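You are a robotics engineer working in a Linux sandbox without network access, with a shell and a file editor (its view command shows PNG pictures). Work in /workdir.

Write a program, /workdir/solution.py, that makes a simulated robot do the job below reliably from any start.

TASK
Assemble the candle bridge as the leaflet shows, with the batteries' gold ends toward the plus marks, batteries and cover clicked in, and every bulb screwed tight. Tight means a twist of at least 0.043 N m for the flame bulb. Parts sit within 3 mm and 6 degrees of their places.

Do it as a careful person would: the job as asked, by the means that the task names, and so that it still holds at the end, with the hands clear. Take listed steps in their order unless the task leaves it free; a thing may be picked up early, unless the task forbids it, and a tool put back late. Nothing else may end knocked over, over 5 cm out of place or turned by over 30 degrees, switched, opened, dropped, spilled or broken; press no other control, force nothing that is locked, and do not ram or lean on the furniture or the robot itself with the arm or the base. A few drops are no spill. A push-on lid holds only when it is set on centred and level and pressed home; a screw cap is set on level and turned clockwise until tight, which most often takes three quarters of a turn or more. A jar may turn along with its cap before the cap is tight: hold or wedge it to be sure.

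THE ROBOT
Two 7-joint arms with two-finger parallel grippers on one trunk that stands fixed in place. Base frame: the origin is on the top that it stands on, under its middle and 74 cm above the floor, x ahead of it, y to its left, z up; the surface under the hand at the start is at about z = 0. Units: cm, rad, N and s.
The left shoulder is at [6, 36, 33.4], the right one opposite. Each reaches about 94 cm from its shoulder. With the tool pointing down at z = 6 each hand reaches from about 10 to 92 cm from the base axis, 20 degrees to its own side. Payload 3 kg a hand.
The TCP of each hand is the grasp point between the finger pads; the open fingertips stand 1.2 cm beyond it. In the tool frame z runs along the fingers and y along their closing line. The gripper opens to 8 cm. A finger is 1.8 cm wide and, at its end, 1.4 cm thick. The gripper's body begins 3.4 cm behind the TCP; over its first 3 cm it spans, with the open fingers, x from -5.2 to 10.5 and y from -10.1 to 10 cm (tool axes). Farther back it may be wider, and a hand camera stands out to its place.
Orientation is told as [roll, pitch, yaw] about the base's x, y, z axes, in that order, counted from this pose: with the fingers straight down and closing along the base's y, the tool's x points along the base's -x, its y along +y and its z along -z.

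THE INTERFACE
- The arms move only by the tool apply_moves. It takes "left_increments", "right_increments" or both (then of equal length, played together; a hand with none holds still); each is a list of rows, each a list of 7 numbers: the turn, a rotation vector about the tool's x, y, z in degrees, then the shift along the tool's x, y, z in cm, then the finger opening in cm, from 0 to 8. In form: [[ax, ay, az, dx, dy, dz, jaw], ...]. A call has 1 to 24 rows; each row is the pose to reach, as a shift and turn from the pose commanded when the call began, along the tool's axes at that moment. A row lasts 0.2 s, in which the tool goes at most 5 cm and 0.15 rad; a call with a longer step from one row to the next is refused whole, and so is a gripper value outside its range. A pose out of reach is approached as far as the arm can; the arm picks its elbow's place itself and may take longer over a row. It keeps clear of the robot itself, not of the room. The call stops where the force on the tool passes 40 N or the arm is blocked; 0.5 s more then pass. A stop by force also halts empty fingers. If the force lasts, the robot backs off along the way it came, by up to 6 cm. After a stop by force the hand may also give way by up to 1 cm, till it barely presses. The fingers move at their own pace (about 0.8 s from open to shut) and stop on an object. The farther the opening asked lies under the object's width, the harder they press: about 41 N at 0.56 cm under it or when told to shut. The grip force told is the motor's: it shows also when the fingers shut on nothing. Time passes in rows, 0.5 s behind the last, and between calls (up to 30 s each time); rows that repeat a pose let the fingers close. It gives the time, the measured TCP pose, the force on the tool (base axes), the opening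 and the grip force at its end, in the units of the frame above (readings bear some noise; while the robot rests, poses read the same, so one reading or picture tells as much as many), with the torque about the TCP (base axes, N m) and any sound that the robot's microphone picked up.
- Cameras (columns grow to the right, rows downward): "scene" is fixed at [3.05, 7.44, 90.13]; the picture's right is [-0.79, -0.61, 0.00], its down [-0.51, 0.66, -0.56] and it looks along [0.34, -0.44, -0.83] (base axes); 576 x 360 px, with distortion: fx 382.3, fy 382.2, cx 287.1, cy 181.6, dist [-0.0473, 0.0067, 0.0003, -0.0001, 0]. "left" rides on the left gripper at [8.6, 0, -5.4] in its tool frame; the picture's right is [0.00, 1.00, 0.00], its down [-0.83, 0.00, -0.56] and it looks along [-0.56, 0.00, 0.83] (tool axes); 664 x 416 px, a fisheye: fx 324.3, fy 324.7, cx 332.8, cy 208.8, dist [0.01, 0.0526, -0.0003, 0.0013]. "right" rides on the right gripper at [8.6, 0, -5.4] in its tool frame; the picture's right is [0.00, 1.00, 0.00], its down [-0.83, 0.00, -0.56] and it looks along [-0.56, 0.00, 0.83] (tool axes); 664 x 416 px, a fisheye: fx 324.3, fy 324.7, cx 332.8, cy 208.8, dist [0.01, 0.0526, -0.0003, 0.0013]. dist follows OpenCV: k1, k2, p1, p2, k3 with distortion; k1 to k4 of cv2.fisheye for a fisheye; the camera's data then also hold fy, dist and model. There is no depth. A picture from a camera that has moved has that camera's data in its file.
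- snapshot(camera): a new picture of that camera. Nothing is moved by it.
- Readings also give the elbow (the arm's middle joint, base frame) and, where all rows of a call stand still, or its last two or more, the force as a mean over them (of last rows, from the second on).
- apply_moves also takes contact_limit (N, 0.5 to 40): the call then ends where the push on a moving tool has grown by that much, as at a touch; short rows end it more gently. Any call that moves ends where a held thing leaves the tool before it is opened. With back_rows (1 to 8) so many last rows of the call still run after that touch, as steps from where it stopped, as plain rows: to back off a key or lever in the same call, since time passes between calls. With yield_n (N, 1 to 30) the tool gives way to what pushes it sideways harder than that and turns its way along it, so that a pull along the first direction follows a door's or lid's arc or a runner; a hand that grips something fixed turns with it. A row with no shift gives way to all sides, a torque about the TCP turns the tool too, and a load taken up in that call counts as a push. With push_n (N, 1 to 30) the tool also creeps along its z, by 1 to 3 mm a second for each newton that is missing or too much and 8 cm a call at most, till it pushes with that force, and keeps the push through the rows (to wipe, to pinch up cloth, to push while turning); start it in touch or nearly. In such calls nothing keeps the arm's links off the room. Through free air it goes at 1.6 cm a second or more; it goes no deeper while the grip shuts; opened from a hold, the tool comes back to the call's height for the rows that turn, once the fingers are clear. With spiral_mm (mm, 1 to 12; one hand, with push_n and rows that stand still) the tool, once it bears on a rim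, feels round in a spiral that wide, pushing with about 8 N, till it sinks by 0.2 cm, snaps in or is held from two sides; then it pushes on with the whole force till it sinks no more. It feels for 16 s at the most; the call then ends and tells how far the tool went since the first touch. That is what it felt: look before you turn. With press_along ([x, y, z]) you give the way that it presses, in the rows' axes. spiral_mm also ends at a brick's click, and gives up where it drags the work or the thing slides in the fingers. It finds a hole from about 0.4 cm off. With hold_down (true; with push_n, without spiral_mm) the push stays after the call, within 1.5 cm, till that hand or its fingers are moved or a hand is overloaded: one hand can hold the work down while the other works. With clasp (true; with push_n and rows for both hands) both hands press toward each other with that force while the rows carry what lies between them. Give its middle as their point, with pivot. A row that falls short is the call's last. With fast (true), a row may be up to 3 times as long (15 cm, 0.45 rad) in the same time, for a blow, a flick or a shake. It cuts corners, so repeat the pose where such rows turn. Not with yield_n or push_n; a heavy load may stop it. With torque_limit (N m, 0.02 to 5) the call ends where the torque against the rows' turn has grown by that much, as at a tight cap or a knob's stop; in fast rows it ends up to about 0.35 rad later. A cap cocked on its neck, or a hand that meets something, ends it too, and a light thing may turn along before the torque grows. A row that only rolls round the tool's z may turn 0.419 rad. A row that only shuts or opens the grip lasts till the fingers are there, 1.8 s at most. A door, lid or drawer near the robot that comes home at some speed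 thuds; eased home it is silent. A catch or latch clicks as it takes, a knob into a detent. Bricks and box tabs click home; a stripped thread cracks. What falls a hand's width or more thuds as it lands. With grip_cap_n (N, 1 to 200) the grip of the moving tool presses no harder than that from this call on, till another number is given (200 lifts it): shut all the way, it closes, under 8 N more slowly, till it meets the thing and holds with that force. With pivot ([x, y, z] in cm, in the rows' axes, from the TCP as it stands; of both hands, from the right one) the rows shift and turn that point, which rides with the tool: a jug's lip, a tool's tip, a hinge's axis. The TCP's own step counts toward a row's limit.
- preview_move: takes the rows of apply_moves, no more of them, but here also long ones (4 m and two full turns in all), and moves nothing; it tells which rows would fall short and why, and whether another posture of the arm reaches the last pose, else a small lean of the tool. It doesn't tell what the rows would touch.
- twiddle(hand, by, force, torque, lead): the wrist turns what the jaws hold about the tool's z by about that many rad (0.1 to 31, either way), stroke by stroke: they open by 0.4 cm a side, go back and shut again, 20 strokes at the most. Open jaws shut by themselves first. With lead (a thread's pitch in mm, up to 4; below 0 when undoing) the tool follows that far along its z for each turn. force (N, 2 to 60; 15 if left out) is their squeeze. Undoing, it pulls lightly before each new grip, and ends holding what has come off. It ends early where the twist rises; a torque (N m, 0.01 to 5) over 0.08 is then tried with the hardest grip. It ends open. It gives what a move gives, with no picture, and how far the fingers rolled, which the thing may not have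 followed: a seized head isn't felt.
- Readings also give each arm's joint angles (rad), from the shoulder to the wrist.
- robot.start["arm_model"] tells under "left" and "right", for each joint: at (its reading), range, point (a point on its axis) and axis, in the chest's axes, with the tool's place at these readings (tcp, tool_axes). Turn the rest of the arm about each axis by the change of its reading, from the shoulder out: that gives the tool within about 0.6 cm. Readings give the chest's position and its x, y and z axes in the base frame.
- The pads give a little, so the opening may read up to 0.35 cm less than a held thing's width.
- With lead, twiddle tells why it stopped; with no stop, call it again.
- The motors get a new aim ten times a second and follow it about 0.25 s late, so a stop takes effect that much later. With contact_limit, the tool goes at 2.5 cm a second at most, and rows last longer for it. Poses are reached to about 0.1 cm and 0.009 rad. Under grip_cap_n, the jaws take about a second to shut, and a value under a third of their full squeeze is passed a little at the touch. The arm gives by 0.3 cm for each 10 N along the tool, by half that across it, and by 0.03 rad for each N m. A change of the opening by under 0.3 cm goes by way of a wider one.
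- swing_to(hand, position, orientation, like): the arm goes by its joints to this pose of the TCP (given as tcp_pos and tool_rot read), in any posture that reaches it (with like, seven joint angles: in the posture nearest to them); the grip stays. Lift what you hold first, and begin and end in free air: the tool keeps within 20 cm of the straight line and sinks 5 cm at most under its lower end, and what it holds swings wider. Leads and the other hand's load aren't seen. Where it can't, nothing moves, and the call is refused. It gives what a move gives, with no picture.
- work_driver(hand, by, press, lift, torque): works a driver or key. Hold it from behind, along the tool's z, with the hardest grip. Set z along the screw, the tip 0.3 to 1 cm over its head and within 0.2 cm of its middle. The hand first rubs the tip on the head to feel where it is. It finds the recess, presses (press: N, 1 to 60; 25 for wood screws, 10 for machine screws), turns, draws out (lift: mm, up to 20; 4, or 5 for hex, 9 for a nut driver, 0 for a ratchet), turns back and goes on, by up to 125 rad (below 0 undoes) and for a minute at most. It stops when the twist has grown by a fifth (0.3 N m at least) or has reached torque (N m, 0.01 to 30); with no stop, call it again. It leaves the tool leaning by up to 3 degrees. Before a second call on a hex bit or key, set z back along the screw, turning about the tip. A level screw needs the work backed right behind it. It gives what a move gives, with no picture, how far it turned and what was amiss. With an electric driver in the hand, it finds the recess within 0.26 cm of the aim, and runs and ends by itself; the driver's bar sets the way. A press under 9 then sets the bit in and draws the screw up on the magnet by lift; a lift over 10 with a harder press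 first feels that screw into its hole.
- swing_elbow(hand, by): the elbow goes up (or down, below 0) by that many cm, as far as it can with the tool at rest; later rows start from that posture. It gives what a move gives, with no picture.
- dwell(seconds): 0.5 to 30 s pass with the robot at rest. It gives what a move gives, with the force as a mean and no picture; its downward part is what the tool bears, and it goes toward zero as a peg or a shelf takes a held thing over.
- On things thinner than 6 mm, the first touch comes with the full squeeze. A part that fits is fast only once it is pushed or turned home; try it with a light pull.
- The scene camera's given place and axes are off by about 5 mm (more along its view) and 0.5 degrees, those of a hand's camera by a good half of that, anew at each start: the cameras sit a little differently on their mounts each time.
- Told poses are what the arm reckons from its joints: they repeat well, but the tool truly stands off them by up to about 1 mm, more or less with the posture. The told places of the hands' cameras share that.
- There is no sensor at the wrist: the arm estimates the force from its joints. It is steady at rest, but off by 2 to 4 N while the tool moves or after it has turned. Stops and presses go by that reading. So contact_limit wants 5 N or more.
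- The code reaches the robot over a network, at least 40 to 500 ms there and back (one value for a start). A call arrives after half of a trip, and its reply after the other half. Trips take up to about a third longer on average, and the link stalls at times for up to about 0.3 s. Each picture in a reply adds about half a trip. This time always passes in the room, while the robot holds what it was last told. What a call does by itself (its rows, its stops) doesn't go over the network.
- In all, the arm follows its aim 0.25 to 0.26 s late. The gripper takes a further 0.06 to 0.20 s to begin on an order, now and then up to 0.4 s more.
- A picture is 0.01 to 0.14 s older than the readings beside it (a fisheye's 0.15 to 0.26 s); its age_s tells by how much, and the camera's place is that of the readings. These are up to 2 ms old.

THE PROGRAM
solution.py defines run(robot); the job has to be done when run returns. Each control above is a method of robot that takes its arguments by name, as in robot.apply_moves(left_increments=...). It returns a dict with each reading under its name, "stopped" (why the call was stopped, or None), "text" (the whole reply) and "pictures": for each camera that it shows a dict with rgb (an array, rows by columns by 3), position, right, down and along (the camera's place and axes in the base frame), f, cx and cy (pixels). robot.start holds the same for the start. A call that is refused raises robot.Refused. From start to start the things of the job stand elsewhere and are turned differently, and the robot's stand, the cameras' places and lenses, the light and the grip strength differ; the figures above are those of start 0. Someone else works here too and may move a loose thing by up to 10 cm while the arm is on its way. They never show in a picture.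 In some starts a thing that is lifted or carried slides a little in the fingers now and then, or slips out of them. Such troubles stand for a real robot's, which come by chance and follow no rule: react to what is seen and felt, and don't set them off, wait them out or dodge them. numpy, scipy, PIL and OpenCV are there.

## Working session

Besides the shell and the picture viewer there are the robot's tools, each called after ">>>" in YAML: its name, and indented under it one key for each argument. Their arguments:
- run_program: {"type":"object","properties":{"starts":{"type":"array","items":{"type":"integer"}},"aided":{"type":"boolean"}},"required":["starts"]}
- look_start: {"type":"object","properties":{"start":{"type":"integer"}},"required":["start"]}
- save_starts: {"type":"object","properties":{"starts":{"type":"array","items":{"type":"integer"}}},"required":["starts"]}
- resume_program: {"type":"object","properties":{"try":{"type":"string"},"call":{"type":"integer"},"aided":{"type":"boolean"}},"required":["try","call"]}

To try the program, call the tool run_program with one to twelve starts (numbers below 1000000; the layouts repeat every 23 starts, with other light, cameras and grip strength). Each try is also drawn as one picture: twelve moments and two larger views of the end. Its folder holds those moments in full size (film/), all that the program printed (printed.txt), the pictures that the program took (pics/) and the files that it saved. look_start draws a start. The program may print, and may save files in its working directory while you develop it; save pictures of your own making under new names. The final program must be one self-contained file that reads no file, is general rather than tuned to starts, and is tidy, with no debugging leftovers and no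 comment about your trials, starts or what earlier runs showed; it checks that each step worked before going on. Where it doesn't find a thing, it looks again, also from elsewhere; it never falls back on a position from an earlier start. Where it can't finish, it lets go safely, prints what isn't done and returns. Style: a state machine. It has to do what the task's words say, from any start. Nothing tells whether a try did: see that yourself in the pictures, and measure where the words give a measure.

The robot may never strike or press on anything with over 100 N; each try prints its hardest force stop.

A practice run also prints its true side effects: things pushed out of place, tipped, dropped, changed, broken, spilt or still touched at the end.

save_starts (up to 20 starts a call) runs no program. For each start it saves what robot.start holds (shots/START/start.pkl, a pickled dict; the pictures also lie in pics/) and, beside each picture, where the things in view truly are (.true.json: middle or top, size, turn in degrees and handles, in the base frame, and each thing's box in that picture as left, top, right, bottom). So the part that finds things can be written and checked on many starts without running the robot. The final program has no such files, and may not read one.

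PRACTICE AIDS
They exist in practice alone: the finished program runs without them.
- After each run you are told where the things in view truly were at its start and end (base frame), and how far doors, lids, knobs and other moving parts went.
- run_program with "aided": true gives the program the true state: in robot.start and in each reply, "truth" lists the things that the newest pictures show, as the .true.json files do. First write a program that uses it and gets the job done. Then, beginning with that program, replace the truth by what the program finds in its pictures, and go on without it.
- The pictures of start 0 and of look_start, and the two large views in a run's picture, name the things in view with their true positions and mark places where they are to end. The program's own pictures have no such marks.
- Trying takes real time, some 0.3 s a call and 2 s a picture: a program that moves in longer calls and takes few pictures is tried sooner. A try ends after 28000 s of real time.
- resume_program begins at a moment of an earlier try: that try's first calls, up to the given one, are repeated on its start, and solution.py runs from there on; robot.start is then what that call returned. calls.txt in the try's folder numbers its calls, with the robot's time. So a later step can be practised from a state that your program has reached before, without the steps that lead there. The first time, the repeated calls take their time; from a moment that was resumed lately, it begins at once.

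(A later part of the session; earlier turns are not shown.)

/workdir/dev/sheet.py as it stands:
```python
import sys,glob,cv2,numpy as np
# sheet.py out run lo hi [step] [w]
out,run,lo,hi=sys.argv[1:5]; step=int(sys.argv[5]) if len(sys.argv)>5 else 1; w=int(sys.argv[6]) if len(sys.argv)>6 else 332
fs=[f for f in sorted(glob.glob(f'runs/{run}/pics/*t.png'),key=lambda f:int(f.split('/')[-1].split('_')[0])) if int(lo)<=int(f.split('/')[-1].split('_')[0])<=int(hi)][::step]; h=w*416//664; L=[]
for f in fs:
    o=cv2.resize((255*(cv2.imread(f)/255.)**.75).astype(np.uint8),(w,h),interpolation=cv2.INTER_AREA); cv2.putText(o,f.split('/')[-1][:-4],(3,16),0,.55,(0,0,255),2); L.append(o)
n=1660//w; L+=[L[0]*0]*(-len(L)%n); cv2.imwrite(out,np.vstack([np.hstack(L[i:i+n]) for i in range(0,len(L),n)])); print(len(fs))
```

View /workdir/v/a.png

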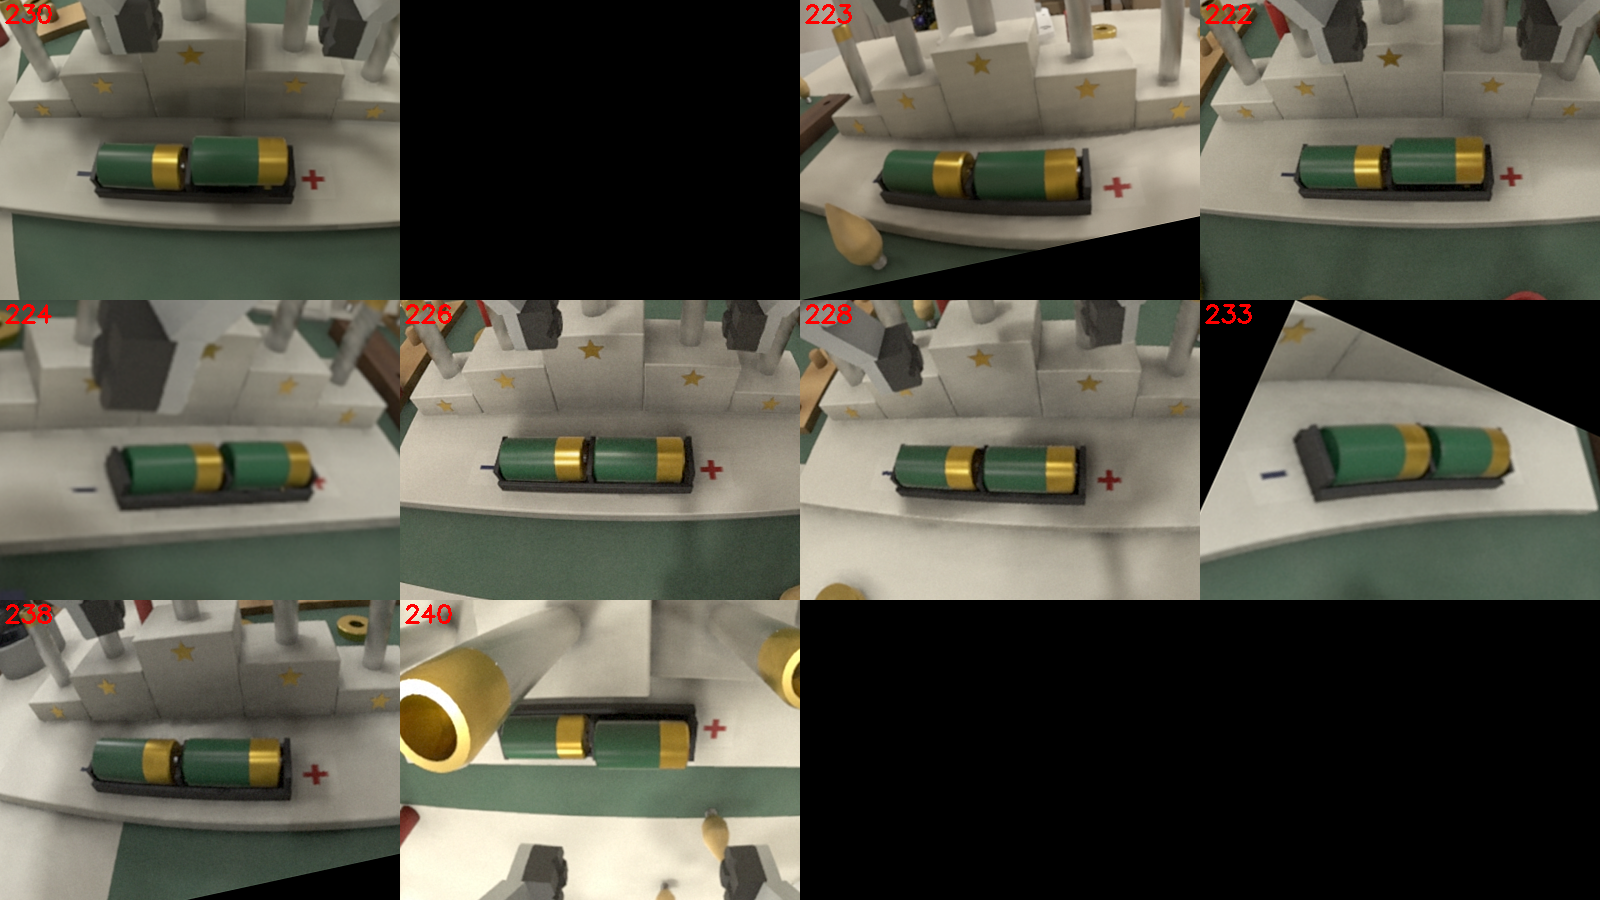

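View /workdir/v/b.png

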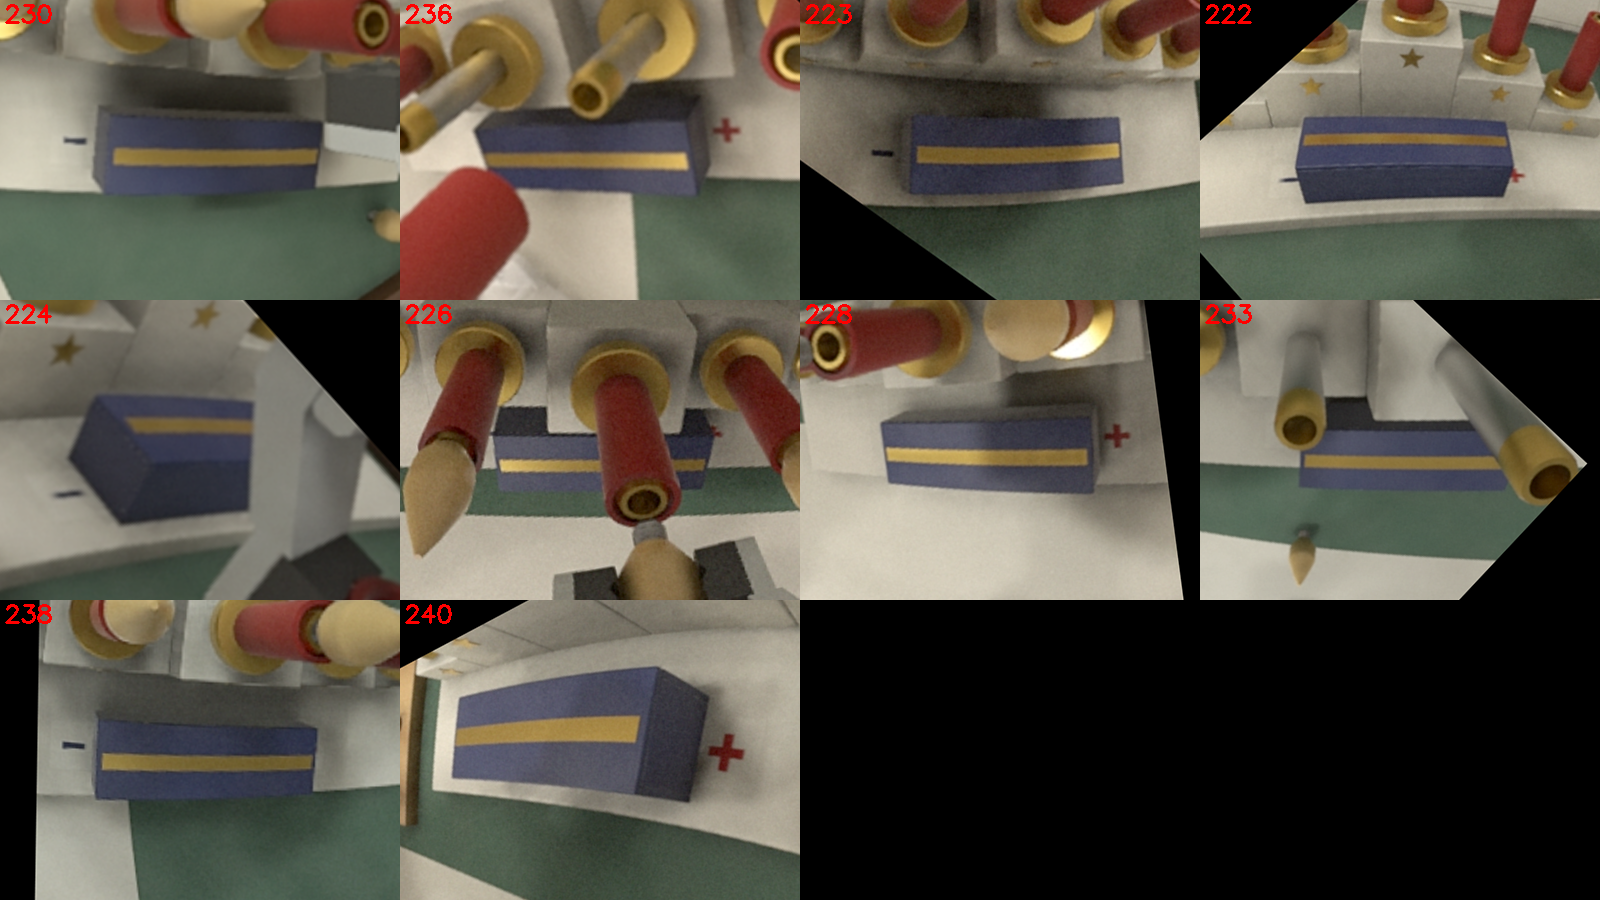

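View /workdir/runs/041_start224/film.png

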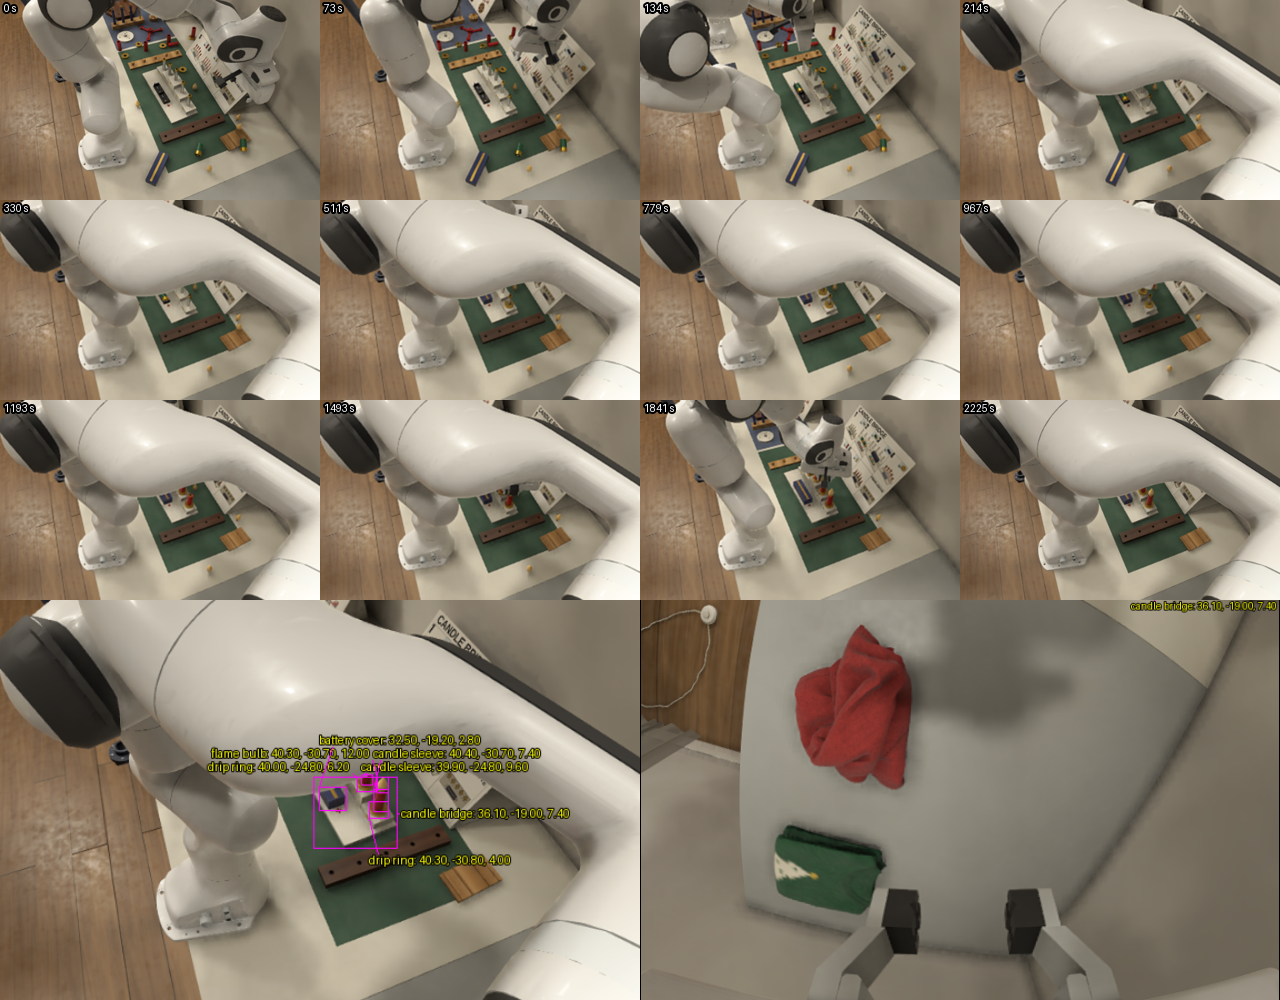

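```bash
cd /workdir; python3 dev/sheet.py v/a.png 041_start236 70 260 1 332; python3 dev/sheet.py v/b.png 041_start224 740 1100 1 415
```

```text
32
26
```

View /workdir/v/a.png

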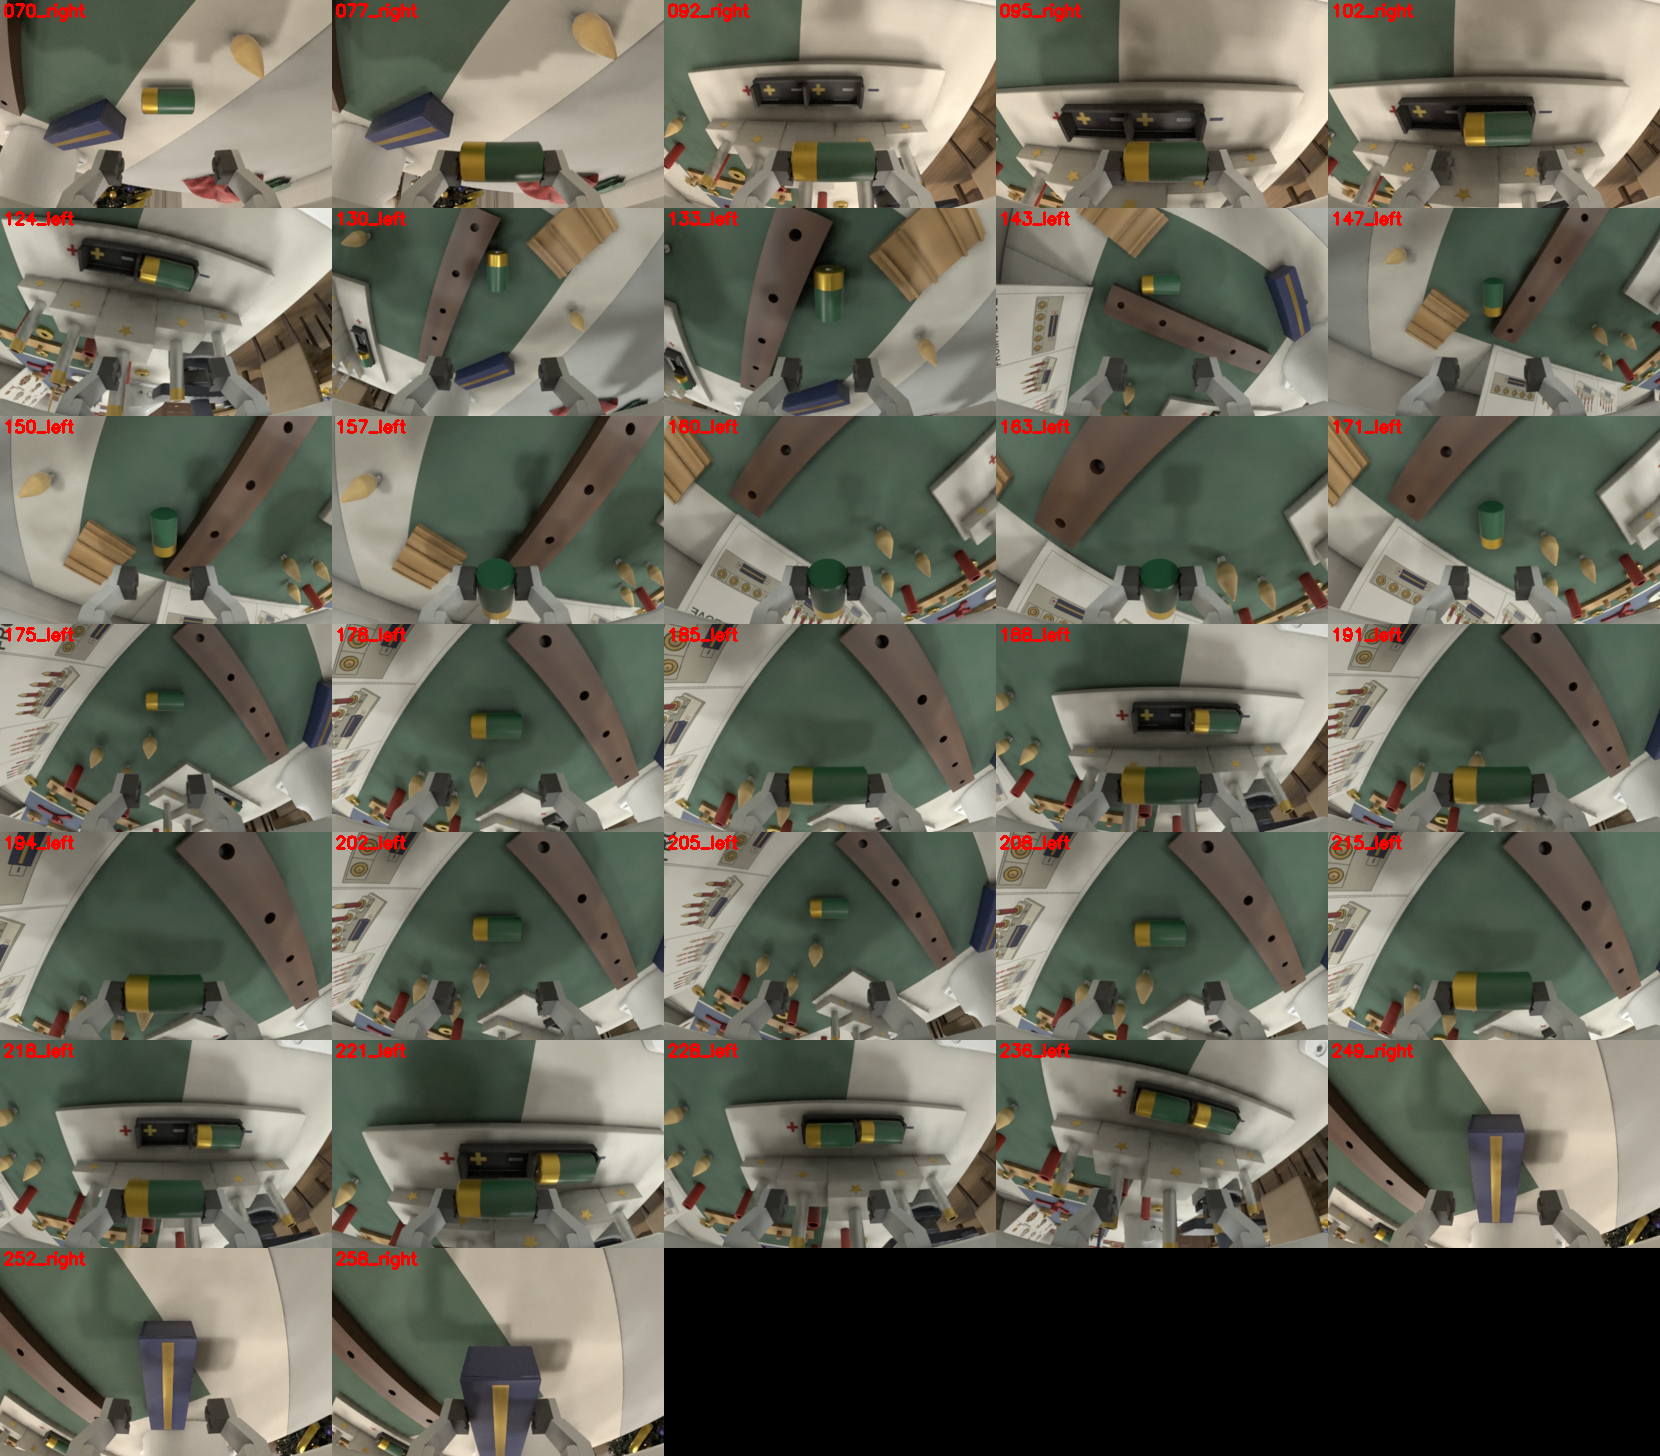

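View /workdir/v/b.png

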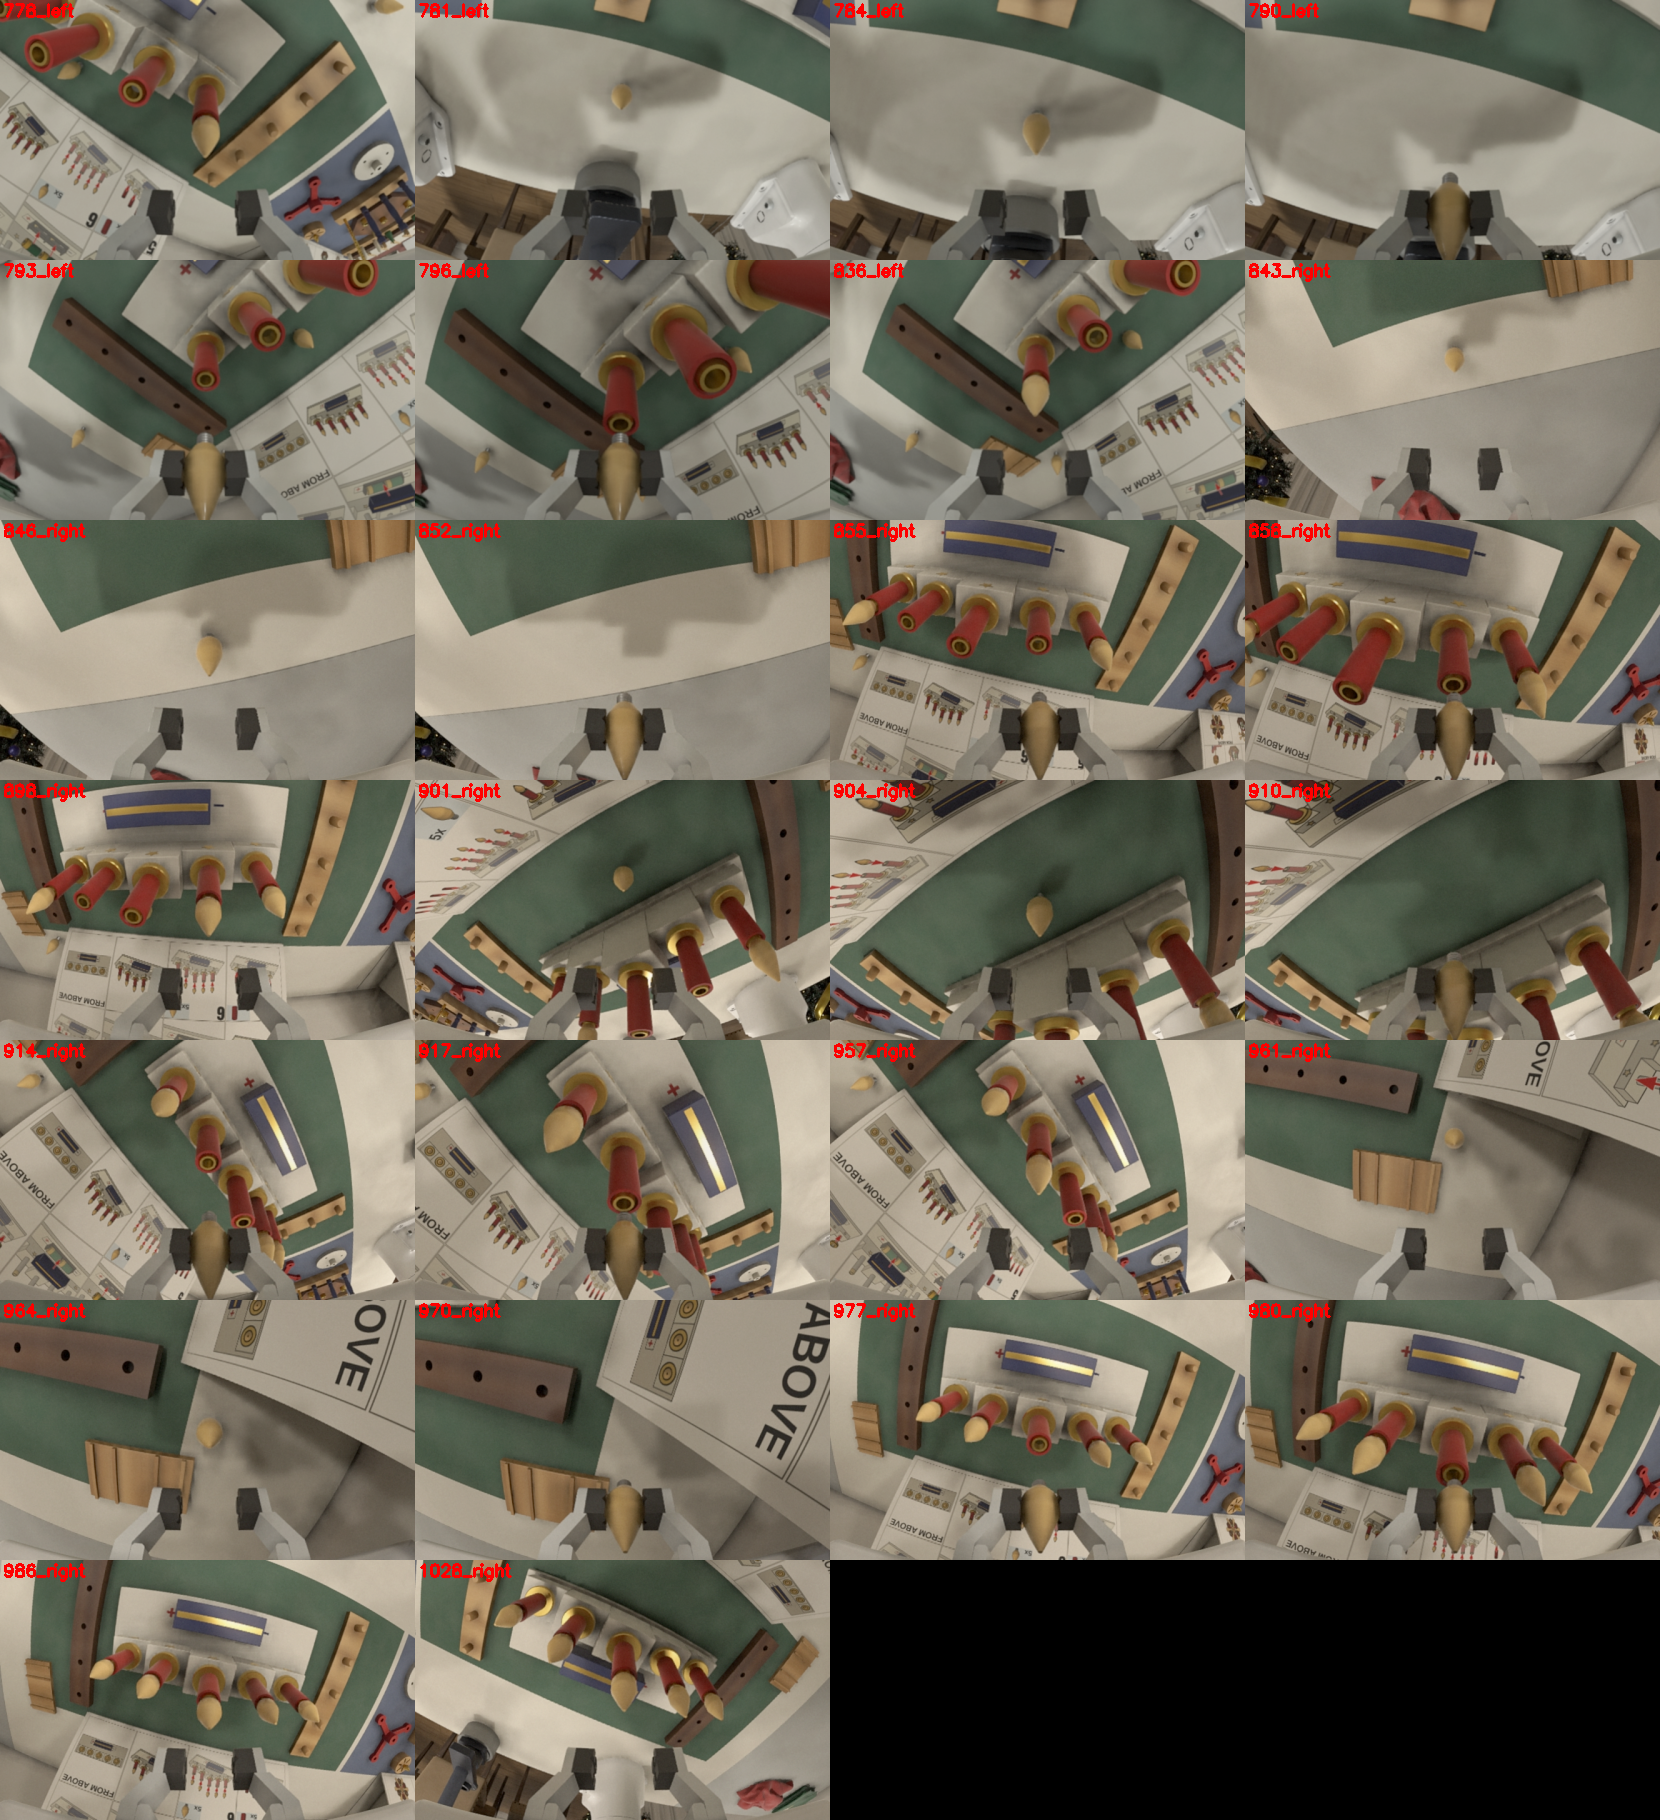

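```bash
cd /workdir; grep -n "def bridge_drag" -B1 -A22 src/h_plan.py; export OMP_NUM_THREADS=1 OPENBLAS_NUM_THREADS=1; head -30 dev/t71.py
```

```text
360-
361:    def bridge_drag(self, hand):
362-        """A drag of the bridge by its middle post, if it stands too near a base; or None."""
363-        by = self.scene.way_out()
364-        if by is not None:
365-            stance = self.over(self.scene.seats[-1], hand, -3.5, LEANS[:5], 3, 3, lambda tool: [(0, tool.shifted(by))])
366-            return Drag(self.scene.bridge, stance, 3.0)
367-
368-    def part_drag(self, part):
369-        """A drag of a part that has too little room for a proper grip; or None."""
370-        for holds, touched in ((holds_between, None), (holds_on_top, part)):
371-            found = [(stance, opening) for tools, opening in holds(part)
372-                     for stance in self.stances([(0, tool, tool.raised(3), tool) for tool in tools], opening, touched)]
373-            found.sort(key=lambda entry: entry[0].cost)
374-            for by, (stance, opening) in itertools.product(self.scene.ways_off(part), found[:12]):
375-                if self.scene.slides(stance.pose.apply(hand_points(stance.hand, opening)), by, part):
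376-                    stance = self.best([stance._replace(after=stance.pose.shifted(by))])
377-                    if stance:
378-                        return Drag(part, stance, opening)
379-
380-    def next_drag(self, seat):
381-        parts = [part for part in self.scene.loose if part.kind is seat.kind and part.set_aside < 3]
382-        return next(filter(None, map(self.part_drag, parts)), None)
383-
# random fallen parts: which have no grip
exec(open('/workdir/dev/t22.py').read().split("if __name__")[0])
def ck_for(run,idx):
    fs=sorted(glob.glob(f'/workdir/runs/{run}/ck*.pkl'),key=lambda f:int(f.split('ck')[-1][:-4]))
    for f in fs:
        c=pickle.load(open(f,'rb'))
        if sum(x[2] for x in c['world']['seats'])>=idx: return int(f.split('ck')[-1][:-4])
def graspable(Pl,part): return any(Pl.best(Pl.stances(pick_choices(part,g,72),g.opening,part)) for g in GRIPS[part.kind])
def case(run,idx,rng):
    n=ck_for(run,idx); S,Pl=planner_from(run,n); seat=S.seats[idx]
    parts=[p for p in S.loose if p.kind is seat.kind]
    if not parts: return None
    part=parts[rng.integers(len(parts))]; a=part.pose.p; b=S.part_at(seat).pose.p
    for _ in range(200):
        f=rng.choice([0,rng.uniform(),1]); c=a+f*(b-a)+rng.normal(size=3)*7; R=turn(UP,rng.uniform(0,6.28))@(np.eye(3) if seat.kind in (RING,COVER) else LYING)
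        c[2]=-(seat.kind.corners@R[2]).min(); part.pose=Pose(c,R)
        pts=part.pose.apply(part.kind.hull); S.keep_out,ko=S.keep_out[:1],S.keep_out
        ok=S.on_workplace(c[None])[0] and S.distance(pts,part).min()>0 and min(norm(pts[:,:2]-B).min() for B in BASES.values())>9; S.keep_out=ko
        if ok and (S.leaflet.distance(pts).min()>0) and S.mat.pose.local(pts)[:,0].max()<36.6: return S,Pl,part,n
if __name__=='__main__':
    runs=sorted(r.split('/')[-1] for r in glob.glob('/workdir/runs/03[12]*'))[int(sys.argv[1])::2]; out=[]
    for run in runs:
        rng=np.random.default_rng(int(run[-3:])); line_=run
        for idx in (0,1,2,3,5,7,8,9,10,11,12,13,14,15,16,17):
            if ck_for(run,idx) is None: continue
            c=case(run,idx,rng)
            if not c: continue
            S,Pl,part,n=c; g=graspable(Pl,part); out.append((run,n,idx,S.loose.index(part),tuple(part.pose),g))
            if not g: line_+=f' {part.kind.name[-4:]}{part.pose.p[:2].round().astype(int).tolist()}b{S.bridge.distance(part.pose.p[None],9)[0]:.0f}'
        print(line_,flush=True)
```

>>> save_starts:
  starts: [236,238]

```text
shots/236: start.pkl, pics/000_scene.true.json, pics/000_right.true.json, pics/000_left.true.json
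shots/238: start.pkl, pics/000_scene.true.json, pics/000_right.true.json, pics/000_left.true.json
```

```bash
cd /workdir; cmp solution.py runs/041_start240/solution.py && cmp solution.py dev/clean_040.py && echo "same as tested"; grep -n "^import\|^from" solution.py; grep -n -i -E "truth|pickle|[^_.\"]open\(|imwrite|debug|todo|start [0-9]|run [0-9]" solution.py; cat runs/041_*/printed.txt | grep -v "^done" | sort | uniq -c
```

```text
same as tested
5:import contextlib
6:import enum
7:import functools
8:import itertools
9:from collections import namedtuple
11:import cv2
12:import numpy as np
13:from scipy import ndimage
14:from scipy.spatial import ConvexHull
15:from scipy.spatial.transform import Rotation
      1 look: the hand does not get to its pose
      2 no way to the drip ring at +0 cm yet
      1 pick: stopped in row 4 (left hand): the held thing left the tool; the commanded pose is now the measured one
      1 pick: stopped in row 4 (right hand): the held thing left the tool; the commanded pose is now the measured one
      1 pick: the drip ring has left the fingers
      1 pick: the fingers closed to 0.0 cm at the battery
      1 pick: the hand met something on its way to the battery
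     10 the candle bridge is assembled
```

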